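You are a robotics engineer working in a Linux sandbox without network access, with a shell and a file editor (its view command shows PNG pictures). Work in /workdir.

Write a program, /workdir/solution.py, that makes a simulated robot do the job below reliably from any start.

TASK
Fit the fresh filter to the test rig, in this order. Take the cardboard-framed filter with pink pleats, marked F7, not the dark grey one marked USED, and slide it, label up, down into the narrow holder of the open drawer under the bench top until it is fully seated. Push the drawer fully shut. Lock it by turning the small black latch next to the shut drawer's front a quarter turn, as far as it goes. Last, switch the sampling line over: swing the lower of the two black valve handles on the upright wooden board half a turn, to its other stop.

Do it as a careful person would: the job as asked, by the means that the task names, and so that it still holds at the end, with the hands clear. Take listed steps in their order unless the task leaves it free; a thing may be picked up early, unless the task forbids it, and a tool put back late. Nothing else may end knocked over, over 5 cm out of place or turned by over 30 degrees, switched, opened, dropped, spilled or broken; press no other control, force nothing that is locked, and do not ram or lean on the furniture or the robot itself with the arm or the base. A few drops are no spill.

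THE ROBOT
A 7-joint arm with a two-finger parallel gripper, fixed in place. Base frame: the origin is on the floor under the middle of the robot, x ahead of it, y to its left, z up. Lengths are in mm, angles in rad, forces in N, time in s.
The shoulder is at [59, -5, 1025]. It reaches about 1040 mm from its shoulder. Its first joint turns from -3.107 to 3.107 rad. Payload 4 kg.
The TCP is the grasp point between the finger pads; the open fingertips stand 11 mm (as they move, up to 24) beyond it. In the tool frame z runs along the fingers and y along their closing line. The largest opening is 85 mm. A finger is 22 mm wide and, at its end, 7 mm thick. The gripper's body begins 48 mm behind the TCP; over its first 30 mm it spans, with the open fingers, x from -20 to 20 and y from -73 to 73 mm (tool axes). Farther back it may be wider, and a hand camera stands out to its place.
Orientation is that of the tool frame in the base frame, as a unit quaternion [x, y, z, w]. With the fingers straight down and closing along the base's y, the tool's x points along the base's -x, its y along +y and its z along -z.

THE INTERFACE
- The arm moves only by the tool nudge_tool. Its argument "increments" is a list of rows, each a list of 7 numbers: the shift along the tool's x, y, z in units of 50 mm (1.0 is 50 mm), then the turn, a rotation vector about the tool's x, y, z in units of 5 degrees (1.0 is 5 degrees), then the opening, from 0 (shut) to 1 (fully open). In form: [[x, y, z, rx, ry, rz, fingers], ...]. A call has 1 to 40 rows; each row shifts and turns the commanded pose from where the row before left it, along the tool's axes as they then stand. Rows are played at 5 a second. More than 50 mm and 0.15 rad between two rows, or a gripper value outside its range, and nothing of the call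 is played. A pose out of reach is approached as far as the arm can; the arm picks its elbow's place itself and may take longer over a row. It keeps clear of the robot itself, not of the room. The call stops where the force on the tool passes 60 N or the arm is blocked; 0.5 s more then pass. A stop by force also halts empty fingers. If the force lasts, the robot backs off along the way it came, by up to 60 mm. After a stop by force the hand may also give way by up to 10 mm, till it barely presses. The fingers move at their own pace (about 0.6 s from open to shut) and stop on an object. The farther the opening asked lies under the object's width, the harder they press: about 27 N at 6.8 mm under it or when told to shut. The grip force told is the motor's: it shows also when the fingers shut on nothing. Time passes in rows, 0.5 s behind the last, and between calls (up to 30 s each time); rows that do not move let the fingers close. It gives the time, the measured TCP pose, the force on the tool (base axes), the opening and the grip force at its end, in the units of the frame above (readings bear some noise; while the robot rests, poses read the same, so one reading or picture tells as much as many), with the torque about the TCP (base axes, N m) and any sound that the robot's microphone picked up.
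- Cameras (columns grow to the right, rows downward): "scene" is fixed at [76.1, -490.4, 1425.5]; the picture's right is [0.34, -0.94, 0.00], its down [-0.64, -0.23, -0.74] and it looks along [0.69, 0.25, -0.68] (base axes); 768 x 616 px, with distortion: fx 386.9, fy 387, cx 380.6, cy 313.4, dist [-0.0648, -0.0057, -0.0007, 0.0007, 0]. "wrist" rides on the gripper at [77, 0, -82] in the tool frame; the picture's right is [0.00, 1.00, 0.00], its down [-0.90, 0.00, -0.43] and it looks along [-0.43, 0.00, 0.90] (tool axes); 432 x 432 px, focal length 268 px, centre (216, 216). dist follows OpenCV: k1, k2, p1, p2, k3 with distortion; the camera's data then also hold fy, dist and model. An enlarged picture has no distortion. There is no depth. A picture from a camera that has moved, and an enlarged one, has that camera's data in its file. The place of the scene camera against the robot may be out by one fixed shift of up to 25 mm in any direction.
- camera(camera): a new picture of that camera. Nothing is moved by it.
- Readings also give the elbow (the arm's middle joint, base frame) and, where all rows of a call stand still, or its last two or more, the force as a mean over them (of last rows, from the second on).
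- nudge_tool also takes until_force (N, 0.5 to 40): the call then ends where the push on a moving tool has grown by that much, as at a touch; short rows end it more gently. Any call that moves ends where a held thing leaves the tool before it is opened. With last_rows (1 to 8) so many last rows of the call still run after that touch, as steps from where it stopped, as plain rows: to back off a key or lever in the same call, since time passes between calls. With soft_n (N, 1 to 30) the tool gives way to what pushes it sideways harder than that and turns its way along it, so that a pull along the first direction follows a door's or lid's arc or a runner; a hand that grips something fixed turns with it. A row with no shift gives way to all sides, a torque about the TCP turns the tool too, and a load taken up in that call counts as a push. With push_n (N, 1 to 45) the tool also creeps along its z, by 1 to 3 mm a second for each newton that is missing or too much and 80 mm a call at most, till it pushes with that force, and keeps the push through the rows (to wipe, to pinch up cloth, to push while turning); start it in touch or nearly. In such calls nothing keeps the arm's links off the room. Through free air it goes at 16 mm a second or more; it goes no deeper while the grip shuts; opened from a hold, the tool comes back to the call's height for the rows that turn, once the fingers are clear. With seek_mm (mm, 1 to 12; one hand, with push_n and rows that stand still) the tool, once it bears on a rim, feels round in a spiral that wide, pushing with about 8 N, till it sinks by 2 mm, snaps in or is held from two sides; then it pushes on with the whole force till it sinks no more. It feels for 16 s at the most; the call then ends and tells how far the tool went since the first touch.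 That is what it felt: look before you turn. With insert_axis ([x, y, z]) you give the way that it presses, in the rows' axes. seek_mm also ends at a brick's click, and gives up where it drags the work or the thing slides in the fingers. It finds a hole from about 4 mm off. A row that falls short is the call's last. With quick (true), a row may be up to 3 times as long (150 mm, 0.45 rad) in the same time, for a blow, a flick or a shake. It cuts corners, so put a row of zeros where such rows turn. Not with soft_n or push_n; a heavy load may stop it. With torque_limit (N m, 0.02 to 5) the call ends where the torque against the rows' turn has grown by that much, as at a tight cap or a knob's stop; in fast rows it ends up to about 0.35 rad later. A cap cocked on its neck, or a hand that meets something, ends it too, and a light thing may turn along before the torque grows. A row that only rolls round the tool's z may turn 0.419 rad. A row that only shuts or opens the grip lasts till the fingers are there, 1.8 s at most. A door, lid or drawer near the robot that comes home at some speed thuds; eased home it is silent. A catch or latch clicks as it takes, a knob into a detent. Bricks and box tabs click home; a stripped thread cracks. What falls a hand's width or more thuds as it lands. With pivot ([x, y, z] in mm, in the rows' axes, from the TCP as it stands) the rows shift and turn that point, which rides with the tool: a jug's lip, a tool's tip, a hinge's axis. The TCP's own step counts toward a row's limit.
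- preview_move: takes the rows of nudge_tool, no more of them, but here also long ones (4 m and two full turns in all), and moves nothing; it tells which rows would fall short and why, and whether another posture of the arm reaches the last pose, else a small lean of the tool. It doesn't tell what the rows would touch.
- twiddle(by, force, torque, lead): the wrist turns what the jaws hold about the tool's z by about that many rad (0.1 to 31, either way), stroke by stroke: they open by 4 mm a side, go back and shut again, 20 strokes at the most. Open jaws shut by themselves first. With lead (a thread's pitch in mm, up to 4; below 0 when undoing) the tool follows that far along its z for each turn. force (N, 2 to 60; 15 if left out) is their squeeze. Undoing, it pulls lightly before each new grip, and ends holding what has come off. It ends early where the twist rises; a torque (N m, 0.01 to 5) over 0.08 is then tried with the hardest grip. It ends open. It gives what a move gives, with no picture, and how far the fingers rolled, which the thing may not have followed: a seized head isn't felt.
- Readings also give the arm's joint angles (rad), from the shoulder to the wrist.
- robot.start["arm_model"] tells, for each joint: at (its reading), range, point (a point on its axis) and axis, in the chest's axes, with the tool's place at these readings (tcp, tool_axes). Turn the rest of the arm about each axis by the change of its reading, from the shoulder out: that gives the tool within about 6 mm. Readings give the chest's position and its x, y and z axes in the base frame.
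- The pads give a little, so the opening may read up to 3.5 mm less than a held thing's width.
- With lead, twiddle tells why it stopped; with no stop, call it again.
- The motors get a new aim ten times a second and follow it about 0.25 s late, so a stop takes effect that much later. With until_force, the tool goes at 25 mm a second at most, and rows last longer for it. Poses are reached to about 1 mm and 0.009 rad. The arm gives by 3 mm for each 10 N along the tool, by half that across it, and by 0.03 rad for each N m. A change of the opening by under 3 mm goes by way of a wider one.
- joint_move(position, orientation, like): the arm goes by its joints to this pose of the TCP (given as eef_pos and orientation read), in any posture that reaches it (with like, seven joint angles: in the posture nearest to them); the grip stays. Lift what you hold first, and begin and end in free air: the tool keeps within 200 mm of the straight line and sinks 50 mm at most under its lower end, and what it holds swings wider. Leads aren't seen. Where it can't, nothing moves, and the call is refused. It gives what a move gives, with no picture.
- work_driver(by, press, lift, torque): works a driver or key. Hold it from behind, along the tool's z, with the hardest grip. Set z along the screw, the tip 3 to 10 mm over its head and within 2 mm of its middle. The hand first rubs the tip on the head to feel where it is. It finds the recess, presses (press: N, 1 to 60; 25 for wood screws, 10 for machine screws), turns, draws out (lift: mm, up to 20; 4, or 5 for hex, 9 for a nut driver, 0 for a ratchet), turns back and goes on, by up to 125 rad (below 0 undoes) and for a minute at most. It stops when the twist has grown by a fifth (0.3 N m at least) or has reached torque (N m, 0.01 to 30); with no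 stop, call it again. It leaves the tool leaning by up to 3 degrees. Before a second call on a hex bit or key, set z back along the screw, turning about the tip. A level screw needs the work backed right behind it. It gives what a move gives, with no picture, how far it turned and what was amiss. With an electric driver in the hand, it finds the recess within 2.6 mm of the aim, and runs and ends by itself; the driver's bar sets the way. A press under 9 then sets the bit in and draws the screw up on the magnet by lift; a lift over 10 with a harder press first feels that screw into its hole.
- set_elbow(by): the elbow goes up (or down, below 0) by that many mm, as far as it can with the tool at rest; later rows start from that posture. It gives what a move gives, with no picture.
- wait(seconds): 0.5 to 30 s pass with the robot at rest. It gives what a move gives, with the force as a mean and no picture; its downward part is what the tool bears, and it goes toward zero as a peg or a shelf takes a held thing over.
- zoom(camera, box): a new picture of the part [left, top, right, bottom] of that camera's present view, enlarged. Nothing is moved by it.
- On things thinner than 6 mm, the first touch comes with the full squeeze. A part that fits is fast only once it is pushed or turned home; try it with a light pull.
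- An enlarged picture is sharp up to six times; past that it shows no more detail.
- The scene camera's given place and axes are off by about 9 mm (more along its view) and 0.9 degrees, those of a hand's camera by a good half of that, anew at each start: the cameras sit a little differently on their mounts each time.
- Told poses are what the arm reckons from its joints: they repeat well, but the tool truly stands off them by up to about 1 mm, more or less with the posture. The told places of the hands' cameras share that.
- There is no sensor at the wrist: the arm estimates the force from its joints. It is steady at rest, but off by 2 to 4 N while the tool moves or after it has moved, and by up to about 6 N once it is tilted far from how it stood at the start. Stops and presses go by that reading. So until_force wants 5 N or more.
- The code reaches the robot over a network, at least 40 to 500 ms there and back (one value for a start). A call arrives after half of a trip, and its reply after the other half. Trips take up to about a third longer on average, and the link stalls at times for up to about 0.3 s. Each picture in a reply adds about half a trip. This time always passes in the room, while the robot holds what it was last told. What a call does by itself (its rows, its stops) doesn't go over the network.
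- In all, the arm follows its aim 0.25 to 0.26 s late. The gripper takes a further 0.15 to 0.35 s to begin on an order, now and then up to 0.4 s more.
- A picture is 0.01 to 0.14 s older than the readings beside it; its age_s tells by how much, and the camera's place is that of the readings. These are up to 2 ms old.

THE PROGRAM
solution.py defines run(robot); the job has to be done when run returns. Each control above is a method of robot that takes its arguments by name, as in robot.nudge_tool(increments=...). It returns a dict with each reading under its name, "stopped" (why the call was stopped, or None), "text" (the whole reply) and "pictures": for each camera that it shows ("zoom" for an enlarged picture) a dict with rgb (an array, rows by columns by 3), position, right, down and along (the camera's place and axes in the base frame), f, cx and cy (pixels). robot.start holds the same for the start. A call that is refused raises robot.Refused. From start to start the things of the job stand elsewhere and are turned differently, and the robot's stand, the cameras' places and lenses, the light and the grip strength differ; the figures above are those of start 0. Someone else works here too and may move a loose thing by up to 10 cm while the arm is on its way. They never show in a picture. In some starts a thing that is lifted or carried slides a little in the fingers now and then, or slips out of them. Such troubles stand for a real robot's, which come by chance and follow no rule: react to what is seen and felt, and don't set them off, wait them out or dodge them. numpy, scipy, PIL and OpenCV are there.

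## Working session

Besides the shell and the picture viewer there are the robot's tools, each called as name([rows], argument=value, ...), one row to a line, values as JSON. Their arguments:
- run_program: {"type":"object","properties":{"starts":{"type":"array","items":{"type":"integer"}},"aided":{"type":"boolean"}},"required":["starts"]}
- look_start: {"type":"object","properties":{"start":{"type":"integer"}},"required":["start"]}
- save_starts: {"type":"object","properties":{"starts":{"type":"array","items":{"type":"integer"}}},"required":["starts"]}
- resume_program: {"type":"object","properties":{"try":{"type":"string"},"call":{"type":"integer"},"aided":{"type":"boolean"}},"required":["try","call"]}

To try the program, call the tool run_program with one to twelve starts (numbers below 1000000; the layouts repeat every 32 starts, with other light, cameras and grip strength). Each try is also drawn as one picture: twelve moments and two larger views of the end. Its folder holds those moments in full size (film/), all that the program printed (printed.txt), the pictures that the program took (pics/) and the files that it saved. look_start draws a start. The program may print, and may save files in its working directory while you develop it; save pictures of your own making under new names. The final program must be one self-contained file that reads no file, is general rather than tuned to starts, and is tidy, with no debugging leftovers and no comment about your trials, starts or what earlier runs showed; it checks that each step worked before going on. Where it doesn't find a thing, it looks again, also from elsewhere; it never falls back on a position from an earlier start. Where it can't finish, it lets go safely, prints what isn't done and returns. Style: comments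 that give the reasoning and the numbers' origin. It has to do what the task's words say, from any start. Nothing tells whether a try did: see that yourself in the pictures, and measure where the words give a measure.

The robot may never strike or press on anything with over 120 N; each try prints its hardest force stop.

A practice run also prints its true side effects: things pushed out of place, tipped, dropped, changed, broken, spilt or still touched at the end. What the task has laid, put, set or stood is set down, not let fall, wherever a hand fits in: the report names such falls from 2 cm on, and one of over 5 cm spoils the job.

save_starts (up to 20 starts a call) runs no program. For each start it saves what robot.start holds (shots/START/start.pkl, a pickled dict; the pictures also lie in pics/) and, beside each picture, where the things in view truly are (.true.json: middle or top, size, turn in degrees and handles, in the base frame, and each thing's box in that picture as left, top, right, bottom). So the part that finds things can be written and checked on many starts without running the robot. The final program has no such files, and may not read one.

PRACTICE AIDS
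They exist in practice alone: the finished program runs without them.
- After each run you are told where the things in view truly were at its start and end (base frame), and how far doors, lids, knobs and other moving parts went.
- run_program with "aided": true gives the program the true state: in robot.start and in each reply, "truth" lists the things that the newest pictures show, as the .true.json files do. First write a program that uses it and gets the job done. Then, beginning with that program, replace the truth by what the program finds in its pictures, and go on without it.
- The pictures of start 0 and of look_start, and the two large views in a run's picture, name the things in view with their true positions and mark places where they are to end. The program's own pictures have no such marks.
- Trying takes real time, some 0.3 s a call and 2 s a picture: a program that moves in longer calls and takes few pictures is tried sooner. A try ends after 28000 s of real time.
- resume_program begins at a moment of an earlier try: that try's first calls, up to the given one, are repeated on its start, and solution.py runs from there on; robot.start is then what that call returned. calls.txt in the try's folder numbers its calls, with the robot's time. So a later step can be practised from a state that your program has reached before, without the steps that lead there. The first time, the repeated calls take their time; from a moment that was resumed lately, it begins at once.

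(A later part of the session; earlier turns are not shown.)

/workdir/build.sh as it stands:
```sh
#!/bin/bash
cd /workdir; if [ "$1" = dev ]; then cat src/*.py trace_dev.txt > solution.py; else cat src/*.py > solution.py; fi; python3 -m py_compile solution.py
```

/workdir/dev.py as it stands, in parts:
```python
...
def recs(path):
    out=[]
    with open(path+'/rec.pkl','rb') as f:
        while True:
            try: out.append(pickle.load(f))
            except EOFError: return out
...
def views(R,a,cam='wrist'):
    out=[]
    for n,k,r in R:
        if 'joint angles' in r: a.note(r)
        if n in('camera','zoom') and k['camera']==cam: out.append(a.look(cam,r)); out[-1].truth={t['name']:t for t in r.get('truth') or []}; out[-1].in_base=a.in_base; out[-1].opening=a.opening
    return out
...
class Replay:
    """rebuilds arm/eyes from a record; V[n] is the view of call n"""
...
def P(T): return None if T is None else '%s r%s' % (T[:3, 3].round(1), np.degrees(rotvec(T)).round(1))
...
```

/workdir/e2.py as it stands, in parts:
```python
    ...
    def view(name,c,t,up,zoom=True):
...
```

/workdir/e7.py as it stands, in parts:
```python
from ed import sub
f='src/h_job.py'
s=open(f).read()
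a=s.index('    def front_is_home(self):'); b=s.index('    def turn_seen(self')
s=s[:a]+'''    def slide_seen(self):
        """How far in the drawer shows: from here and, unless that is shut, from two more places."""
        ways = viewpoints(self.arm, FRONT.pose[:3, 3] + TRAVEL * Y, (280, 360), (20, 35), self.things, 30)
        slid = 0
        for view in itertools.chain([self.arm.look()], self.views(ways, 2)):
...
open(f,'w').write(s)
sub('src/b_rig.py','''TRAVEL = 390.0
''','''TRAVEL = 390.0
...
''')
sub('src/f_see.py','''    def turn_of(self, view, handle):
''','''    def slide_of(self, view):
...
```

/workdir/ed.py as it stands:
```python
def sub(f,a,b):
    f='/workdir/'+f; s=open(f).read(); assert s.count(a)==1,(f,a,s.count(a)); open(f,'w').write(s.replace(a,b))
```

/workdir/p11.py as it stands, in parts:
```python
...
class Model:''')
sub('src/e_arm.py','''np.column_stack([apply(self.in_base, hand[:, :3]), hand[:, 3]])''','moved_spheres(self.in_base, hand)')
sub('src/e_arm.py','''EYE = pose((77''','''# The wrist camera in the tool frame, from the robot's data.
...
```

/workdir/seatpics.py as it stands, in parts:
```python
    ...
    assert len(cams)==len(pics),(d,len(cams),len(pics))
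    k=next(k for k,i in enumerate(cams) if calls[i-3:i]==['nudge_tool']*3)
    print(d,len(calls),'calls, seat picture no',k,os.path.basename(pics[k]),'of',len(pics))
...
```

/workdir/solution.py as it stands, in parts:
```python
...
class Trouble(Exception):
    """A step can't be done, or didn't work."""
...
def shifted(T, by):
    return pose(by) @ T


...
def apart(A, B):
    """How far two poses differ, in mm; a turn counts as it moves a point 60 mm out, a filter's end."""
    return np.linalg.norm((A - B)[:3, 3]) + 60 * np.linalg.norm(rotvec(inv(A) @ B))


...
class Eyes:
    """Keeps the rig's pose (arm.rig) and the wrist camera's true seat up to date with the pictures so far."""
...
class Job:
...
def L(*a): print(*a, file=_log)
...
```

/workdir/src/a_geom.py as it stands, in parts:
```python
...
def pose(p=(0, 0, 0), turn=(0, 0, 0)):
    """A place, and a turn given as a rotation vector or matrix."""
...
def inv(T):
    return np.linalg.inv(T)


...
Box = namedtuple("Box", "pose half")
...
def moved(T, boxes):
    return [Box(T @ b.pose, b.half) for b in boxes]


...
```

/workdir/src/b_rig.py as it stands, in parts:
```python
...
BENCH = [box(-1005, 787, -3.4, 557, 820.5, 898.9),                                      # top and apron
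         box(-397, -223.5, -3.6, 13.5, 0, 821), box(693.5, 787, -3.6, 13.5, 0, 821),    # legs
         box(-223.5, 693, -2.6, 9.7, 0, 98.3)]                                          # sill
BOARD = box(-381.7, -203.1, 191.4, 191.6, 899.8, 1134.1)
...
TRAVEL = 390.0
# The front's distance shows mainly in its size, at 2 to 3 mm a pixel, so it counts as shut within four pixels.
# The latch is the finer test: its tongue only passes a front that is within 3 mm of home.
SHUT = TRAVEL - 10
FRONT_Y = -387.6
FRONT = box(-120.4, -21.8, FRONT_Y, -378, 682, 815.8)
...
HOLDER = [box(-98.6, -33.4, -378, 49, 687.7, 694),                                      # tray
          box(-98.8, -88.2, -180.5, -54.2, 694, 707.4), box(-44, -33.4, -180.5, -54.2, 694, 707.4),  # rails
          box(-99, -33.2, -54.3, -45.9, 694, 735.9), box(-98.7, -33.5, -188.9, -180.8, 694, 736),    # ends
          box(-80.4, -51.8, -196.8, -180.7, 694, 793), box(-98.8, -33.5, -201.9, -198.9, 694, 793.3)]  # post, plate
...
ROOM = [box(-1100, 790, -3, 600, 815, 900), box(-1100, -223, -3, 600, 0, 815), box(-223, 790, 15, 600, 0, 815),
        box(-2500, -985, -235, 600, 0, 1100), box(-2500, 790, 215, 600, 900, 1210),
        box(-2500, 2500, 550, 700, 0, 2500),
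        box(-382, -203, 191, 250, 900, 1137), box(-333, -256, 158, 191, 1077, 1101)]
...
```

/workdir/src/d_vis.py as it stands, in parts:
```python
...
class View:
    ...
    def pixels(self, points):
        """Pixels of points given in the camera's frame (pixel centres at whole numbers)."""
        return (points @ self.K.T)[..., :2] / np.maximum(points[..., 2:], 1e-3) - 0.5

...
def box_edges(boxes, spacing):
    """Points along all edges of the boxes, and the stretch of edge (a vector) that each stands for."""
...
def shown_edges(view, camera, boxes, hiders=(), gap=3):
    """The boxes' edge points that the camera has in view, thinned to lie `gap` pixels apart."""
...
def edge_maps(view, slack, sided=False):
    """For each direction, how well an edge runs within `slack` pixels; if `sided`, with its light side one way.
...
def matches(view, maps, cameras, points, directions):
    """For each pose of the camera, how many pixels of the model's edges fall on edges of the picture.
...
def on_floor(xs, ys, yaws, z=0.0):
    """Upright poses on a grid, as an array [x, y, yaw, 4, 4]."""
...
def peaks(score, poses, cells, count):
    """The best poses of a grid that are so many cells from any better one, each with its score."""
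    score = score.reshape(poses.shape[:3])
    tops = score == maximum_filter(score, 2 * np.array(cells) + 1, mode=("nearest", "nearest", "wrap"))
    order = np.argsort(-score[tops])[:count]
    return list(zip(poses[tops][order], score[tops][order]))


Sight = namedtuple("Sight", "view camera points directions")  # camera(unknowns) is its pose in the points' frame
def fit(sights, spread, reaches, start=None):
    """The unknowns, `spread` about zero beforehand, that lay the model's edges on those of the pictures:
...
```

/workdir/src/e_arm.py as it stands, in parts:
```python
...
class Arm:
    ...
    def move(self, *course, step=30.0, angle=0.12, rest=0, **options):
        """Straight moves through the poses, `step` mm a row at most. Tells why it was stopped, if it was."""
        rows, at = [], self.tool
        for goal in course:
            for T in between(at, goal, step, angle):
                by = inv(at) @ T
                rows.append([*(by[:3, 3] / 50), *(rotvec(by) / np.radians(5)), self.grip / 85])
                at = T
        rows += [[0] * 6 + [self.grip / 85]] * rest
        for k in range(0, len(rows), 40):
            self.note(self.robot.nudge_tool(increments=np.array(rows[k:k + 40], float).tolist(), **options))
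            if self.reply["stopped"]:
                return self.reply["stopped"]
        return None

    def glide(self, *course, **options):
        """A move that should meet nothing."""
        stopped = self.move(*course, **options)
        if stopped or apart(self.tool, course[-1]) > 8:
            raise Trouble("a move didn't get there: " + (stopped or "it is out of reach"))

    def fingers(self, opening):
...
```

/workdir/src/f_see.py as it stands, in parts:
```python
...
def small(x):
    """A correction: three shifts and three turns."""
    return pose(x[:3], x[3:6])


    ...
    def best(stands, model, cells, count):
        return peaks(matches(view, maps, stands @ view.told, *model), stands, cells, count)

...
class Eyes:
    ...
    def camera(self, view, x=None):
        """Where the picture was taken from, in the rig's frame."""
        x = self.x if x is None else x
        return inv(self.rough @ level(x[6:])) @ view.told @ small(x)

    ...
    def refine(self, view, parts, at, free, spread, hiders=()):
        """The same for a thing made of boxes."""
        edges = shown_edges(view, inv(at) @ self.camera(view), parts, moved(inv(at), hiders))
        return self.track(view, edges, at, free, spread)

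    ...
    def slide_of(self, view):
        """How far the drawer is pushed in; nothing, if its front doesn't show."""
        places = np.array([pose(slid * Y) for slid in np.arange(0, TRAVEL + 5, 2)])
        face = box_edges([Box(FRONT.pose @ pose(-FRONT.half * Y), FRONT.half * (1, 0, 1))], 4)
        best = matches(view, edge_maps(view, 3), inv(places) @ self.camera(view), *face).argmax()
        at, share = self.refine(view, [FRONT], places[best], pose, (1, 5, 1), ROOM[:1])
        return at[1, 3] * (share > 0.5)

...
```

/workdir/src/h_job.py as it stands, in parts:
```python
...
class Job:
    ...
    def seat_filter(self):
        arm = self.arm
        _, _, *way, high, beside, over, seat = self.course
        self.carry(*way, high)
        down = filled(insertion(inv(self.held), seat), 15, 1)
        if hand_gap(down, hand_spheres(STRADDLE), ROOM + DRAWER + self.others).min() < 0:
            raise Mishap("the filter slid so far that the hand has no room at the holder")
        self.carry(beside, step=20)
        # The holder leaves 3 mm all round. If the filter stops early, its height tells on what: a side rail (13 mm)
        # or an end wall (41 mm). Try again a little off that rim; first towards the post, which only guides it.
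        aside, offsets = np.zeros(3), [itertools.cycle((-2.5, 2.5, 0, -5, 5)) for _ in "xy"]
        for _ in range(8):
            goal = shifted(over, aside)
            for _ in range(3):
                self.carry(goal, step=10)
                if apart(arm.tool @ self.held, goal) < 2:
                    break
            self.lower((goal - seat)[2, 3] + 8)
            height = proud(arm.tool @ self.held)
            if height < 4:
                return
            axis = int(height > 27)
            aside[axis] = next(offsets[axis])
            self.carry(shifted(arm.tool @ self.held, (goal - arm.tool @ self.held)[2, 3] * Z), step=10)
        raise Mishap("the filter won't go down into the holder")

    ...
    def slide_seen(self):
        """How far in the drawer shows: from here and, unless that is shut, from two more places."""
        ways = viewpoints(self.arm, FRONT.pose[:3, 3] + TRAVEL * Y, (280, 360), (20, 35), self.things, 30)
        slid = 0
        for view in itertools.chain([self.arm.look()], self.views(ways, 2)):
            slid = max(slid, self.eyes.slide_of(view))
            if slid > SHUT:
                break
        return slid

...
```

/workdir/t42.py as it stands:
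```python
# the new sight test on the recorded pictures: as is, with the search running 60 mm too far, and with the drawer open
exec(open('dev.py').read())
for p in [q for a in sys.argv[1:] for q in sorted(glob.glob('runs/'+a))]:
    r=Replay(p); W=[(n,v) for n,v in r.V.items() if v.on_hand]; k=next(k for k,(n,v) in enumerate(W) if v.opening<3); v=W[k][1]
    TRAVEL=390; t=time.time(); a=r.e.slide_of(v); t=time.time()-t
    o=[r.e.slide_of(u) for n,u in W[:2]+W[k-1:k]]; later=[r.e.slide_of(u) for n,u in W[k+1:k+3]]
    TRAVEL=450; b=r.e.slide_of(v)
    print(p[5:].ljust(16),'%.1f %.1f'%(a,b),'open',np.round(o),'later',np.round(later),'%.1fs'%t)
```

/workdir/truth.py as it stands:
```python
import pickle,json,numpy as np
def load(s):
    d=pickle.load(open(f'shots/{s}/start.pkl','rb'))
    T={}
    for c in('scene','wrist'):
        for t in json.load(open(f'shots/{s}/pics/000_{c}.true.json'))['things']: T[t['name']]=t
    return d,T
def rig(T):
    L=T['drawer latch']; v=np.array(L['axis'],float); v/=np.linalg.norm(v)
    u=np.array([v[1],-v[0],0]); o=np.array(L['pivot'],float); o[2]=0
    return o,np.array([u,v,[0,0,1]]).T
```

```bash
cd /workdir; cat > t43.py <<'E'
exec(open('dev.py').read())
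for p in sys.argv[1:]:
    r=Replay('runs/'+p); W=[(n,v) for n,v in r.V.items() if v.on_hand]; print(p,'cal',P(small(r.e.x)),'rig err',P(inv(r.true)@r.a.rig))
    shut=False; S=[]
    for n,v in W:
        if 30<v.opening<38: continue
        shut|=v.opening<3
        B=BENCH+[BOARD]+(moved(pose(390*Y),[FRONT]) if shut else [FRONT]+HOLDER)
        cam=lambda x,v=v: inv(r.true)@v.told@small(x)
        s=Sight(v,cam,*shown_edges(v,cam(r.e.x[:6]),B)); S.append(s)
        if len(s.points)<100: continue
        x,t=fit([s],[8,8,12,.02,.02,.02],(6,5,4,3,2,2),r.e.x[:6]); print(' ',n,P(small(x)),t[0])
    for fs in (0.97,0.98,0.99,1,1.01,1.02,1.03):
        K=[s.view.K.copy() for s in S]
        for s in S: s.view.K[[0,1],[0,1]]*=fs
        x,t=fit(S,[8,8,22,.02,.02,.02],(6,6,5,5,4,3,2,2),r.e.x[:6]+[0,0,-(fs-1)*400,0,0,0]); print('  f',fs,P(small(x)),'%.3f'%((t[:,0]*t[:,1]).sum()/t[:,0].sum()))
        for s,k in zip(S,K): s.view.K=k
E
python3 t43.py 020_start683705 011_start14 011_start7; python3 -c "
import json,glob
for f in ['runs/019_start683705/pics/055_wrist.json','runs/019_start57595/pics/000_wrist.json']: print(json.load(open(f)))"
```

```text
020_start683705 cal [ 4.7 -3.4 -9.1] r[-0.3  0.4 -0.3] rig err [1.5 1.5 0. ] r[0.  0.  0.1]
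  2 [  3.9  -4.6 -10.2] r[-0.2  0.6 -0.3] [1243.      0.85]
  4 [ 3.1 -3.4 -9.6] r[-0.3  0.4 -0.2] [1123.      0.86]
  6 [  3.2  -4.1 -10. ] r[-0.3  0.4 -0.3] [1046.     0.7]
  8 [  2.5  -4.3 -10.1] r[-0.3  0.4 -0.3] [941.    0.7]
  13 [  5.2  -2.8 -10. ] r[-0.   0.2 -0.4] [227.     0.86]
  15 [ 4.8 -3.5 -9.4] r[-0.2  0.3 -0.3] [171.     0.85]
  45 [  3.2  -2.5 -10.5] r[-0.1  0.5 -0.2] [1274.      0.66]
  54 [-0.1 -2.2 -5.9] r[-0.2  1.4 -0.5] [586.     0.81]
  60 [-0.2 -2.3 -5.9] r[-0.3  1.4 -0.5] [585.     0.82]
  66 [ 0.2 -2.6 -5.9] r[-0.2  1.3 -0.5] [580.     0.81]
  f 0.97 [ 1.6 -3.4 -1.8] r[-0.3  0.8 -0.4] 0.632
  f 0.98 [ 2.2 -3.3 -4.3] r[-0.2  0.6 -0.3] 0.645
  f 0.99 [ 3.1 -3.  -6.8] r[-0.2  0.5 -0.3] 0.700
  f 1 [ 3.6 -3.7 -9.7] r[-0.3  0.3 -0.3] 0.701
  f 1.01 [  5.2  -4.3 -12.1] r[-0.4  0.1 -0.2] 0.681
  f 1.02 [  5.9  -3.9 -14.9] r[-0.4 -0.  -0.3] 0.650
  f 1.03 [  6.7  -3.9 -17.5] r[-0.3 -0.2 -0.3] 0.641
011_start14 cal [ 0.5 -2.  -7.4] r[ 0.3 -0.3  0.2] rig err [-0.2 -0.7  0. ] r[ 0.  0. -0.]
  2 [ 0.5 -1.2 -6.8] r[ 0.3 -0.3  0.2] [1098.      0.85]
  4 [ 1.  -1.8 -7. ] r[ 0.3 -0.2  0.2] [1169.      0.86]
  7 [ 0.5 -1.4 -7.4] r[ 0.3 -0.3  0.2] [1207.      0.81]
  9 [ 0.7 -2.4 -7.3] r[ 0.2 -0.2  0.2] [832.     0.78]
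  12 [-0.5  0.2  0.4] r[-0.  -0.1  0.1] [136.     0.83]
  28 [ 1.1 -2.5 -7. ] r[ 0.4 -0.5  0.1] [1264.      0.64]
  36 [-4.4  1.2 -1.7] r[ 0.5  0.6 -0.1] [632.    0.8]
  47 [ 0.7 -1.4 -2.9] r[ 0.2 -0.5  0.1] [566.    0.7]
  54 [ 0.3 -2.7 -6.2] r[ 0.3 -0.4  0.2] [954.     0.73]
  72 [-3.5 -6.3 -4.3] r[-0.9  0.6  0.1] [635.     0.71]
  f 0.97 [ 0.7 -1.5  3.1] r[ 0.3 -0.4  0.2] 0.580
  f 0.98 [-0.2 -3.9 -0.8] r[-0.  -0.2  0.2] 0.644
  f 0.99 [-0.  -2.8 -3.5] r[ 0.1 -0.2  0.2] 0.648
  f 1 [ 0.3 -1.4 -7.1] r[ 0.3 -0.2  0.2] 0.651
  f 1.01 [  0.8  -0.9 -10.3] r[ 0.4 -0.3  0.2] 0.639
  f 1.02 [  0.8   0.8 -12.9] r[ 0.7 -0.3  0.2] 0.599
  f 1.03 [ -0.4  -0.7 -16.4] r[ 0.5 -0.1  0.2] 0.569
011_start7 cal [ -1.4 -11.4  14.1] r[ 0.  -0.4 -0.6] rig err [-0.5 -1.7  0. ] r[ 0.   0.  -0.1]
  2 [ -2.1 -10.4  15.2] r[-0.1 -0.3 -0.6] [1071.     0.9]
  5 [ -2.9 -11.5  15. ] r[ 0.1 -0.4 -0.7] [1149.     0.9]
  8 [ -1.1 -12.4  14.7] r[ 0.  -0.4 -0.6] [1128.      0.77]
  10 [ -1.7 -11.7  17.7] r[ 0.  -0.5 -0.6] [797.     0.78]
  15 [-3.4 -7.9 13.4] r[ 0.5 -0.4 -0.7] [664.     0.87]
  31 [ -1.6 -12.5  14.5] r[ 0.1 -0.1 -0.5] [1209.      0.65]
  39 [ -1.6 -12.5  16.2] r[-0.1 -0.3 -0.6] [551.     0.79]
  50 [ -4.7 -11.9  17.4] r[ 0.2  0.1 -0.2] [428.     0.83]
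  53 [ -0.9 -11.8  15.2] r[ 0.  -0.3 -0.5] [931.     0.74]
  66 [  0.9 -14.6  15.9] r[-1.1 -0.7 -1.3] [560.     0.77]
  f 0.97 [ 0.1 -9.8 28.8] r[ 0.3 -0.7 -0.6] 0.516
  f 0.98 [ -0.4 -12.3  21. ] r[ 0.1 -0.8 -0.5] 0.570
  f 0.99 [ -1.2 -12.   19. ] r[ 0.1 -0.6 -0.5] 0.643
  f 1 [ -1.3 -12.3  16.9] r[-0.  -0.5 -0.5] 0.676
  f 1.01 [ -2.1 -12.7  14.6] r[-0.2 -0.3 -0.6] 0.636
  f 1.02 [-2.3 -9.4  8.4] r[ 0.4 -0.3 -0.6] 0.605
  f 1.03 [-2.9 -9.2  6.2] r[ 0.3 -0.2 -0.6] 0.584
{'position': [551.7, 26.7, 777.0], 'right': [-0.7056, 0.7086, -0.006], 'down': [0.054, 0.0622, 0.9966], 'along': [0.7066, 0.7029, -0.0822], 'f': 268.3, 'cx': 216.0, 'cy': 216.0, 'age_s': 0.118}
{'position': [154.7, 295.8, 1189.2], 'right': [-0.0026, 1.0, -0.002], 'down': [0.9026, 0.0032, 0.4305], 'along': [0.4305, -0.0007, -0.9026], 'f': 268.3, 'cx': 216.0, 'cy': 216.0, 'age_s': 0.044}
```

```bash
cd /workdir; cat > t44.py <<'E'
exec(open('dev.py').read())
for p in [q for a in sys.argv[1:] for q in sorted(glob.glob('runs/'+a))]:
    r=Replay(p); W=[(n,v) for n,v in r.V.items() if v.on_hand]; k=next(k for k,(n,v) in enumerate(W) if v.opening<3); out=[]
    for n,v in W[k:k+3]:
        sl=np.arange(0,395,2); places=np.array([pose(s*Y) for s in sl]); face=box_edges([Box(FRONT.pose @ pose(-FRONT.half * Y), FRONT.half * (1, 0, 1))], 4)
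        sc=matches(v,edge_maps(v,3),inv(places)@r.e.camera(v),*face); top=[i for i in np.argsort(-sc) if sc[i]==sc[max(0,i-4):i+5].max()][:3]
        out.append(' '.join('%d:%d(%.2f)'%(sl[i],sc[i],r.e.refine(v,[FRONT],places[i],pose,(1,5,1),ROOM[:1])[1]) for i in top))
    print(p[5:].ljust(14),' | '.join(out))
E
python3 t44.py '012_start1[058]' '012_start2[01]' '013_start2[67]' '015_start42' '020*'
```

```text
012_start10    388:543(1.00) 254:434(0.34) 286:222(0.30) | 392:525(0.76) 242:158(0.50) 300:140(0.25) | 386:118(0.67) 294:98(0.37) 264:73(0.30)
012_start15    254:429(0.31) 390:379(0.90) 200:313(0.44) | 394:436(0.61) 300:130(0.16) 244:103(0.21) | 384:128(0.42) 294:91(0.33) 260:44(0.12)
012_start18    390:591(0.96) 312:167(0.31) 286:126(0.25) | 388:526(0.56) 240:95(0.38) 366:85(0.37) | 388:128(0.78) 310:82(0.40) 330:25(0.22)
012_start20    384:534(0.60) 258:328(0.37) 216:118(0.28) | 390:325(0.50) 290:156(0.26) 222:142(0.39) | 386:174(0.72) 310:73(0.20) 358:65(0.39)
012_start21    386:526(0.91) 252:444(0.32) 204:405(0.63) | 394:505(0.61) 236:189(0.33) 298:137(0.26) | 386:135(0.61) 290:98(0.28) 254:54(0.18)
013_start26    384:558(0.90) 248:404(0.30) 196:245(0.42) | 388:553(0.60) 240:128(0.30) 288:113(0.23) | 388:107(0.38) 292:70(0.35) 316:26(0.32)
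013_start27    386:535(0.98) 250:417(0.30) 198:369(0.57) | 392:508(0.48) 300:133(0.24) 238:113(0.25) | 386:120(0.68) 288:76(0.38) 314:37(0.29)
015_start42    388:479(0.99) 254:472(0.49) 208:172(0.32) | 392:606(0.56) 328:195(0.30) 246:81(0.29) | 304:106(0.42) 386:104(0.72) 272:35(0.27)
020_start683705 380:497(0.65) 252:260(0.40) 268:188(0.16) | 380:498(0.57) 252:285(0.41) 268:153(0.19) | 382:515(0.94) 250:288(0.41) 268:143(0.18)
```

```bash
cd /workdir; cat > e8.py <<'E'
from ed import sub
sub('src/f_see.py','''        places = np.array([pose(slid * Y) for slid in np.arange(0, TRAVEL + 5, 2)])
''','''        places = on_floor([0], np.arange(0, TRAVEL + 5, 2), [0])
''')
sub('src/f_see.py','''        best = matches(view, edge_maps(view, 3), inv(places) @ self.camera(view), *face).argmax()
        at, share = self.refine(view, [FRONT], places[best], pose, (1, 5, 1), ROOM[:1])
''','''        score = matches(view, edge_maps(view, 3), inv(places) @ self.camera(view), *face)
        # Places near the camera score by sheer size, so the share of edges found decides among the best.
        fits = [self.refine(view, [FRONT], T, pose, (1, 5, 1), ROOM[:1]) for T, _ in peaks(score, places, (0, 4, 0), 3)]
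        at, share = max(fits, key=lambda pair: pair[1])
''')
sub('src/b_rig.py','''# The front's distance shows mainly in its size, at 2 to 3 mm a pixel, so it counts as shut within four pixels.
# The latch is the finer test: its tongue only passes a front that is within 3 mm of home.
SHUT = TRAVEL - 10
''','''# From where on it counts as shut. Touch is good to 4 mm; by sight, the front's distance shows mainly in its size,
# at 3 mm a pixel. The latch is the finest test: its tongue only passes a front that is within 3 mm of home.
FEELS_SHUT, LOOKS_SHUT = TRAVEL - 8, TRAVEL - 15
''')
f='src/h_job.py'
sub(f,'''            if slid > SHUT:
                break
''','''            if slid > LOOKS_SHUT:
                break
''')
sub(f,'''            if slid > SHUT:
                return
''','''            if felt > FEELS_SHUT and slid > LOOKS_SHUT:
                return
''')
E
python3 e8.py; ./build.sh dev; awk 'length>120' src/*.py; python3 t42.py '011_start1[1-479]' '011_start29' '011_start[5-9]' '01[2-6]*' '020*' | awk '{printf "%s %s %s %s%s%s%s %s%s%s; ", $1,$2,$3,$5,$6,$7,$8,$9,$10,$11} NR%2==0{print ""}'
```

```text
011_start11 388.2 388.2 [0.0.0.]later [388.388.]0.2s; 011_start12 387.8 387.8 [0.0.0.]later [389.388.]0.1s; 
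011_start13 387.2 387.2 [0.0.0.]later [389.388.]0.1s; 011_start14 383.7 383.7 [0.0.0.]later [386.387.]0.1s; 
011_start17 388.0 388.0 [0.0.0.]later [388.389.]0.1s; 011_start29 386.8 386.8 [-1.0.0.]later [388.389.]0.1s; 
011_start5 388.7 388.7 [0.0.0.]later [391.388.]0.1s; 011_start6 388.7 388.7 [0.0.2.]later [389.388.]0.1s; 
011_start7 389.1 389.1 [0.0.0.]later [388.389.]0.1s; 011_start8 388.4 388.4 [0.0.0.]later [388.388.]0.1s; 
011_start9 385.8 385.8 [0.0.0.]later [388.389.]0.1s; 012_start10 387.9 387.9 [0.390.0.] later[391.389.]; 
012_start15 389.4 389.4 [0.0.0.]later [394.0.]0.1s; 012_start16 387.9 387.9 [0.0.0.]later [388.389.]0.1s; 
012_start18 388.7 388.7 [0.0.0.]later [389.389.]0.1s; 012_start19 388.7 388.7 [0.0.0.]later [388.390.]0.1s; 
012_start20 387.2 387.2 [0.0.0.]later [0.388.]; 012_start21 386.0 386.0 [0.0.0.]later [392.388.]0.1s; 
012_start23 387.2 387.2 [0.0.344.] later[388.389.]; 013_start24 387.4 387.4 [0.0.8.]later [392.390.]0.2s; 
013_start25 386.9 386.9 [0.0.0.]later [389.388.]0.1s; 013_start26 384.9 384.9 [0.0.0.]later [387.0.]0.1s; 
013_start27 386.7 386.7 [0.0.336.] later[0.; 013_start28 387.6 387.6 [0.0.0.]later [388.388.]0.1s; 
013_start30 388.1 388.1 [0.0.-3.] later[388.388.]; 013_start31 385.5 385.5 [0.0.2.]later [387.387.]0.2s; 
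014_start36 388.2 388.2 [0.0.0.]later [388.388.]0.1s; 014_start37 386.4 386.4 [0.0.0.]later [389.388.]0.1s; 
014_start38 387.1 387.1 [0.0.0.]later [389.390.]0.1s; 014_start39 389.1 389.1 [0.0.0.]later [389.388.]0.1s; 
014_start44 387.6 387.6 [0.0.335.] later[389.389.]; 015_start42 387.4 387.4 [0.392.0.] later[391.388.]; 
015_start61 386.6 386.6 [0.0.0.]later [387.386.]0.1s; 015_start70 388.2 388.2 [0.0.10.] later[388.389.]; 
016_start36 388.4 388.4 [0.0.0.]later [388.388.]0.1s; 016_start37 386.3 386.3 [0.0.6.]later [389.0.]0.1s; 
016_start44 387.7 387.7 [0.0.0.]later [389.388.]0.1s; 020_start683705 380.2 380.2 [0.0.0.]later [380.382.]0.1s; 
```

```bash
cd /workdir; ./build.sh dev; cat >> solution.py <<'E'

# ---- development only: blind the first look at the front, and aim the filter wrongly
_N = [0]
_slide, _seat = Eyes.slide_of, Job.seat_filter
def slide_of(e, view):
    r = _slide(e, view); _N[0] += 1; L('slide_of', round(r, 1))
    return r * (_N[0] > 1)
def seat(j):
    c = next(t for t in j.arm.robot.start['truth'] if t['name'] == 'fine filter')['centre']
    by = {744: (0, 2, 0), 490: (6, 0, 0), 676: (-6, 5, 0)}.get(round(c[0]), (0, 5, 0)); L('MODE', by)
    j.course[-2:] = [shifted(T, by) for T in j.course[-2:]]
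    _seat(j)
Eyes.slide_of, Job.seat_filter = slide_of, seat
E
```

```text
(no output)
```

run_program(starts=[683705,836999,491445], aided=true)

```text
start 683705: the program ran to its end; ended at 187 s after 77 calls; force stops 0; side effects: none; picture: runs/021_start683705/film.png
truly, at the start (base frame, mm): fine filter middle [744.0, 294.0, 950.0], turned 96.0 degrees; holder in the filter drawer top [612.0, 117.0, 695.0], turned -45.0 degrees; filter drawer middle [541.0, 48.0, 717.0], slid to 390.0 (shut 0.0, open 390.0); drawer latch middle [733.0, 145.0, 755.0], turned to 90.0 degrees (shut 0.0, open 90.0); lower sample valve middle [665.0, 471.0, 972.0], turned to -90.0 degrees (shut -90.0, open 90.0)
truly, at the end (base frame, mm): filter drawer middle [817.0, 324.0, 717.0], slid to -0.0 (shut 0.0, open 390.0); drawer latch middle [730.0, 149.0, 750.0], turned to 0.0 degrees (shut 0.0, open 90.0); lower sample valve middle [651.0, 484.0, 972.0], turned to 90.0 degrees (shut -90.0, open 90.0); valve board middle [688.0, 513.0, 1018.0], turned -45.0 degrees; upper pressure valve middle [653.0, 482.0, 1089.0], turned to 90.0 degrees (shut -90.0, open 90.0); downstream earth lead middle [831.0, 467.0, 995.0]; board earth lead middle [600.0, 676.0, 913.0]; upstream sample tube middle [590.0, 681.0, 1074.0]; upstream clamp knob middle [564.0, 720.0, 1006.0], turned to 0.0 degrees (shut 0.0, open 180.0); downstream pressure tube middle [885.0, 348.0, 1099.0]; upstream pressure tube middle [510.0, 718.0, 1090.0]; valve earth lead middle [710.0, 735.0, 1000.0]; downstream sample tube middle [918.0, 311.0, 1041.0]; upstream probe carriage middle [535.0, 766.0, 993.0], slid to -0.0 (shut -20.0, open 40.0); downstream earth clip middle [968.0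, 356.0, 995.0], turned -45.0 degrees; upstream probe stand middle [517.0, 810.0, 1025.0], turned -45.0 degrees
truly, parts that move: filter drawer slides from 0 (shut) to 390 (open) mm: 390 at the start, -0 to 390 on the way, -0 at the end; drawer latch turns from 0 (shut) to 90 (open) degrees: 90 at the start, -0 to 90 on the way, 0 at the end; lower sample valve turns from -90 (shut) to 90 (open) degrees: -90 at the start, -90 to 90 on the way, 90 at the end; upper pressure valve turns from -90 (shut) to 90 (open) degrees: 90 at the start, 90 to 90 on the way, 90 at the end; downstream clamp knob turns from 0 (shut) to 180 (open) degrees: 0 at the start, 0 to 0 on the way, 0 at the end; downstream probe carriage slides from -20 (shut) to 40 (open) mm: -0 at the start, -0 to -0 on the way, -0 at the end; upstream clamp knob turns from 0 (shut) to 180 (open) degrees: 0 at the start, 0 to 0 on the way, 0 at the end; upstream probe carriage slides from -20 (shut) to 40 (open) mm: -0 at the start, -0 to -0 on the way, -0 at the end
Stopped: a move didn't get there: it is out of reach. Not done: switching the valve.

start 836999: the program ran to its end; ended at 207 s after 91 calls; force stops 0; side effects: none; picture: runs/021_start836999/film.png
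truly, at the start (base frame, mm): fine filter middle [490.0, -495.0, 950.0], turned -159.0 degrees; holder in the filter drawer top [315.0, -550.0, 695.0], turned -90.0 degrees; filter drawer middle [217.0, -549.0, 717.0], slid to 390.0 (shut 0.0, open 390.0); drawer latch middle [421.0, -616.0, 755.0], turned to 90.0 degrees (shut 0.0, open 90.0); lower sample valve middle [603.0, -338.0, 972.0], turned to -90.0 degrees (shut -90.0, open 90.0); upper pressure valve middle [602.0, -321.0, 1089.0], turned to 90.0 degrees (shut -90.0, open 90.0)
truly, at the end (base frame, mm): filter drawer middle [607.0, -549.0, 717.0], slid to -0.0 (shut 0.0, open 390.0); drawer latch middle [421.0, -611.0, 750.0], turned to 0.0 degrees (shut 0.0, open 90.0); lower sample valve middle [601.0, -321.0, 972.0], turned to 90.0 degrees (shut -90.0, open 90.0); upper pressure valve middle [601.0, -323.0, 1089.0], turned to 90.0 degrees (shut -90.0, open 90.0); valve board middle [647.0, -327.0, 1018.0], turned -91.0 degrees; upstream sample tube middle [698.0, -137.0, 1073.0]; downstream earth lead middle [717.0, -459.0, 995.0]; downstream pressure tube middle [671.0, -582.0, 1098.0]; diluter tube middle [770.0, -328.0, 1003.0]; upstream pressure tube middle [669.0, -56.0, 1090.0]; board earth lead middle [703.0, -148.0, 915.0]; upstream clamp knob middle [708.0, -90.0, 1006.0], turned to -0.0 degrees (shut 0.0, open 180.0); downstream sample tube middle [668.0, -631.0, 1042.0]; upstream probe carriage middle [720.0, -37.0, 993.0], slid to -0.0 (shut -20.0, open 40.0); valve earth lead middle [820.0, -184.0, 1000.0]; downstream earth clip middle [736.0, -633.0, 995.0], turned -90.0 degrees
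truly, parts that move: filter drawer slides from 0 (shut) to 390 (open) mm: 390 at the start, -0 to 390 on the way, -0 at the end; drawer latch turns from 0 (shut) to 90 (open) degrees: 90 at the start, -0 to 90 on the way, 0 at the end; lower sample valve turns from -90 (shut) to 90 (open) degrees: -90 at the start, -90 to 90 on the way, 90 at the end; upper pressure valve turns from -90 (shut) to 90 (open) degrees: 90 at the start, 90 to 90 on the way, 90 at the end; downstream clamp knob turns from 0 (shut) to 180 (open) degrees: 0 at the start, 0 to 0 on the way, 0 at the end; downstream probe carriage slides from -20 (shut) to 40 (open) mm: -0 at the start, -0 to -0 on the way, -0 at the end; upstream clamp knob turns from 0 (shut) to 180 (open) degrees: 0 at the start, 0 to 0 on the way, -0 at the end; upstream probe carriage slides from -20 (shut) to 40 (open) mm: -0 at the start, -0 to -0 on the way, -0 at the end
The filter is seated, the drawer shut and locked, and the valve switched.

start 491445: the program ran to its end; ended at 219 s after 99 calls; force stops 0; side effects: none; picture: runs/021_start491445/film.png
truly, at the start (base frame, mm): fine filter middle [676.0, 484.0, 950.0], turned 82.0 degrees; holder in the filter drawer top [541.0, 258.0, 695.0], turned -45.0 degrees; filter drawer middle [470.0, 190.0, 717.0], slid to 390.0 (shut 0.0, open 390.0); drawer latch middle [663.0, 287.0, 755.0], turned to 90.0 degrees (shut 0.0, open 90.0); lower sample valve middle [594.0, 612.0, 972.0], turned to -90.0 degrees (shut -90.0, open 90.0)
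truly, at the end (base frame, mm): filter drawer middle [746.0, 466.0, 717.0], slid to -0.0 (shut 0.0, open 390.0); drawer latch middle [659.0, 290.0, 750.0], turned to -0.0 degrees (shut 0.0, open 90.0); lower sample valve middle [580.0, 627.0, 972.0], turned to 90.0 degrees (shut -90.0, open 90.0); upper pressure valve middle [581.0, 625.0, 1089.0], turned to 90.0 degrees (shut -90.0, open 90.0); valve board middle [617.0, 655.0, 1018.0], turned -46.0 degrees; upstream sample tube middle [519.0, 823.0, 1074.0]; downstream earth lead middle [760.0, 608.0, 995.0]; downstream pressure tube middle [814.0, 490.0, 1098.0]; upstream pressure tube middle [440.0, 860.0, 1090.0]; clogged filter middle [757.0, 332.0, 950.0], turned -45.0 degrees; upstream clamp knob middle [493.0, 862.0, 1006.0], turned to 0.0 degrees (shut 0.0, open 180.0); board earth lead middle [529.0, 818.0, 912.0]; downstream sample tube middle [846.0, 452.0, 1041.0]; upstream probe carriage middle [464.0, 907.0, 993.0], slid to -0.0 (shut -20.0, open 40.0); valve earth lead middle [639.0, 877.0, 1000.0]; downstream earth clip middle [897.0, 497.0, 995.0], turned -45.0 degrees
truly, parts that move: filter drawer slides from 0 (shut) to 390 (open) mm: 390 at the start, -0 to 390 on the way, -0 at the end; drawer latch turns from 0 (shut) to 90 (open) degrees: 90 at the start, -0 to 90 on the way, -0 at the end; lower sample valve turns from -90 (shut) to 90 (open) degrees: -90 at the start, -90 to 90 on the way, 90 at the end; upper pressure valve turns from -90 (shut) to 90 (open) degrees: 90 at the start, 90 to 90 on the way, 90 at the end; downstream clamp knob turns from 0 (shut) to 180 (open) degrees: 0 at the start, 0 to 0 on the way, 0 at the end; downstream probe carriage slides from -20 (shut) to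 40 (open) mm: -0 at the start, -0 to -0 on the way, -0 at the end; upstream clamp knob turns from 0 (shut) to 180 (open) degrees: 0 at the start, 0 to 0 on the way, 0 at the end; upstream probe carriage slides from -20 (shut) to 40 (open) mm: -0 at the start, -0 to -0 on the way, -0 at the end
The filter is seated, the drawer shut and locked, and the valve switched.
```

```bash
cd /workdir; for s in 683705 836999 491445; do grep -h "MODE\|proud\|slide_of\|TROUBLE" runs/021_start$s/log.txt | tr '\n' ';'; echo; done; tail -16 runs/021_start683705/log.txt | cut -c1-200; python3 - <<'E'
exec(open('/workdir/dev.py').read())
R=recs('/workdir/runs/021_start683705')
for n,k,r in R[-7:]:
    if 'joint angles' in r: print(n,len(k.get('increments','')),np.round(r['joint angles'],2), r['text'][:260].replace('\n',' ') if n=='nudge_tool' else '')
E
```

```text
MODE (0, 2, 0);proud 41.9;proud 1.2;proud -1.1;slide_of 381.6;slide_of 382.2;TROUBLE a move didn't get there: it is out of reach;
MODE (6, 0, 0);proud 15.3;proud 15.3;proud 15.8;proud 15.0;proud 2.2;proud -1.8;slide_of 388.6;slide_of 385.8;
MODE (-6, 5, 0);proud 42.0;proud 15.7;proud 15.1;proud 14.2;proud 14.8;proud 14.9;proud 0.4;proud -0.1;slide_of 386.0;slide_of 385.6;
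      refine [8.1 0.1 2.6] r[ 0.  -0.5  0. ] 0.38
turn_of -0.5
  #66 nudge 2 t156 [-200.2 -114.5 1152.3] F [ 0.  -2.3  2. ] op 39.6  
  #67 joint 0 t160 [-108.2  -63.5 1053.7] F [ 0.5 -2.6  2.2] op 39.6  
  #68 joint 0 t162 [-139.5   30.8 1043.1] F [-0.4 -3.7  0.7] op 39.6  
  #69 joint 0 t164 [-289.   113.6 1043.2] F [ 1.  -2.7  0.4] op 39.6  
go cpu31 21 ways; cost 1.2  q [0.17, 0.79, -0.59, 1.98, 0.15, -0.97, 1.92]
  #70 nudge 4 t165 [-287.5  120.4  973.2] F [-0.4 -3.9  1.4] op 39.6  
  #71 nudge 6 t167 [-287.9  149.6  973.7] F [-0.7 -2.7  0. ] op 39.6  
  #72 nudge 2 t169 [-288.2  149.1  975.3] F [ 0.1 -4.2  3.6] op 26.1  
  #73 nudge 33 t176 [-290.7  149.4  975.2] F [-2.4 -4.7  6.8] op 26.1 click 
  #74 nudge 16 t181 [-289.   149.7  975.3] F [-3.9  1.6  9.4] op 27.7 click 
  #75 nudge 2 t183 [-288.8  150.3  975.8] F [-0.5 -2.5  1.5] op 39.9  
  #76 nudge 3 t184 [-284.3  120.   970.3] F [-1.3 -1.1  1.8] op 39.9  
TROUBLE a move didn't get there: it is out of reach
  #77 nudge 8 t186 [-284.6   79.9  974. ] F [-0.8 -0.9  0.7] op 39.9  
nudge_tool 6 [ 0.23  0.98 -0.54  1.87  0.21 -1.04  1.93] time_s: 167.1 eef_pos: [645.4, 462.2, 973.7] orientation: [0.279, 0.68, 0.627, 0.26] contact_force: [-2.4, -1.4, 0.0] moment: [-0.39, 0.46, 0.16] opening: 39.6 gripper_force: 0.0 joint angles: [0.229, 0.983, -0.539, 1.866, 0.211, -1.038, 1.932] elbow: [400.9, 
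nudge_tool 2 [ 0.23  0.98 -0.54  1.87  0.22 -1.05  1.93] time_s: 168.8 eef_pos: [644.8, 462.1, 975.3] orientation: [0.278, 0.677, 0.629, 0.261] contact_force: [-2.9, -3.0, 3.6] mean force: [-2.9, -2.46, 1.89] moment: [-0.18, 0.27, 0.29] opening: 26.1 gripper_force: 26.6 joint angles: [0.227, 0.984, -0.539, 1.868, 0.
nudge_tool 33 [-0.13  1.74 -1.62  1.86 -0.   -0.94  0.44] time_s: 176.0 eef_pos: [643.3, 464.1, 975.2] orientation: [0.707, -0.185, 0.341, -0.592] contact_force: [-5.0, -1.6, 6.8] moment: [-0.23, 0.14, 0.49] opening: 26.1 gripper_force: 26.5 joint angles: [-0.127, 1.744, -1.621, 1.855, -0.005, -0.937, 0.435] elbow: [
nudge_tool 16 [-0.11  1.87 -1.79  1.85 -0.09 -0.94  0.24] time_s: 180.6 eef_pos: [644.7, 463.1, 975.3] orientation: [0.653, -0.338, 0.194, -0.649] contact_force: [-1.6, 3.9, 9.4] moment: [-0.76, 0.04, 0.4] opening: 27.7 gripper_force: 26.5 joint angles: [-0.11, 1.874, -1.792, 1.852, -0.089, -0.935, 0.241] elbow: [458
nudge_tool 2 [-0.11  1.87 -1.79  1.85 -0.09 -0.93  0.24] time_s: 182.9 eef_pos: [645.2, 463.4, 975.8] orientation: [0.653, -0.336, 0.195, -0.65] contact_force: [-2.1, -1.4, 1.5] mean force: [-1.32, -1.2, 1.9] moment: [-0.53, 0.47, 0.18] opening: 39.9 gripper_force: 0.0 joint angles: [-0.11, 1.873, -1.789, 1.85, -0.0
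nudge_tool 3 [-0.16  1.88 -1.78  1.95 -0.1  -1.    0.22] time_s: 184.2 eef_pos: [627.0, 438.8, 970.3] orientation: [0.652, -0.351, 0.188, -0.645] contact_force: [-1.7, 0.2, 1.8] moment: [-0.54, 0.66, 0.13] opening: 39.9 gripper_force: 0.1 joint angles: [-0.155, 1.885, -1.778, 1.95, -0.098, -1.005, 0.218] elbow: [454
nudge_tool 8 [-0.21  1.89 -1.77  2.08 -0.1  -1.09  0.22] time_s: 186.4 eef_pos: [598.4, 410.7, 974.0] orientation: [0.652, -0.352, 0.189, -0.645] contact_force: [-1.2, -0.1, 0.7] moment: [-0.36, 0.47, 0.24] opening: 39.9 gripper_force: 0.0 joint angles: [-0.209, 1.892, -1.772, 2.08, -0.103, -1.086, 0.216] elbow: [44
```

```bash
cd /workdir; cat > t45.py <<'E'
# how far plain nudge calls end from (measured start + rows)
exec(open('dev.py').read())
E=[]
for p in [q for a in sys.argv[1:] for q in sorted(glob.glob('runs/'+a))]:
    at=None
    for i,(n,k,r) in enumerate(recs(p)):
        if 'eef_pos' not in r: continue
        T=pose(r['eef_pos'],Rotation.from_quat(r['orientation']).as_matrix())
        if n=='nudge_tool' and len(k)==1 and not r['stopped']:
            G=at
            for row in k['increments']: G=G@pose(np.array(row[:3])*50,np.radians(5)*np.array(row[3:6]))
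            E.append((round(apart(G,T),1),p[5:],i,len(k['increments']),r['opening']))
        at=T
E.sort(reverse=True); print(len(E),'median',np.median([e[0] for e in E])); print(*E[:14],sep='\n')
E
python3 t45.py '01[2-6]*' '021*'
cat > e9.py <<'E'
from ed import sub
sub('src/e_arm.py','''        """A move that should meet nothing."""
        stopped = self.move(*course, **options)
        if stopped or apart(self.tool, course[-1]) > 8:
            raise Trouble("a move didn't get there: " + (stopped or "it is out of reach"))
''','''        """A move that should meet nothing. The arm gives under load, so a move that starts in touch
        may end some mm off; a second one takes that out."""
        for way in (course, course[-1:]):
            stopped = self.move(*way, **options)
            if stopped:
                raise Trouble("a move was stopped: " + stopped)
            if apart(self.tool, course[-1]) < 8:
                return
        raise Trouble("a move didn't get there")
''')
sub('src/h_job.py','(-2.5, 2.5, 0, -5, 5)','(-2.5, 2.5, -5, 5, 0)')
E
python3 e9.py; ./build.sh; awk 'length>120' src/*.py; diff final_v1.py.txt solution.py | grep -c '^[<>]'; md5sum solution.py
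```

```text
786 median 0.9
(np.float64(55.0), '014_start44', 23, 6, 52.7)
(np.float64(38.0), '014_start38', 13, 6, 51.9)
(np.float64(9.2), '021_start683705', 76, 3, 39.9)
(np.float64(9.2), '014_start36', 37, 6, 52.0)
(np.float64(5.3), '015_start42', 48, 4, 24.4)
(np.float64(3.1), '012_start16', 69, 2, 40.3)
(np.float64(3.0), '014_start44', 80, 2, 40.9)
(np.float64(2.7), '015_start61', 62, 2, 26.1)
(np.float64(2.6), '016_start36', 51, 25, 36.0)
(np.float64(2.6), '014_start37', 65, 2, 40.3)
(np.float64(2.5), '021_start491445', 19, 17, 36.0)
(np.float64(2.5), '013_start25', 22, 16, 36.1)
(np.float64(2.3), '013_start24', 65, 2, 25.9)
(np.float64(2.3), '012_start23', 11, 2, 36.1)
65
8e1e04bc40cad5b0d9faae6cc970a05e  solution.py
```

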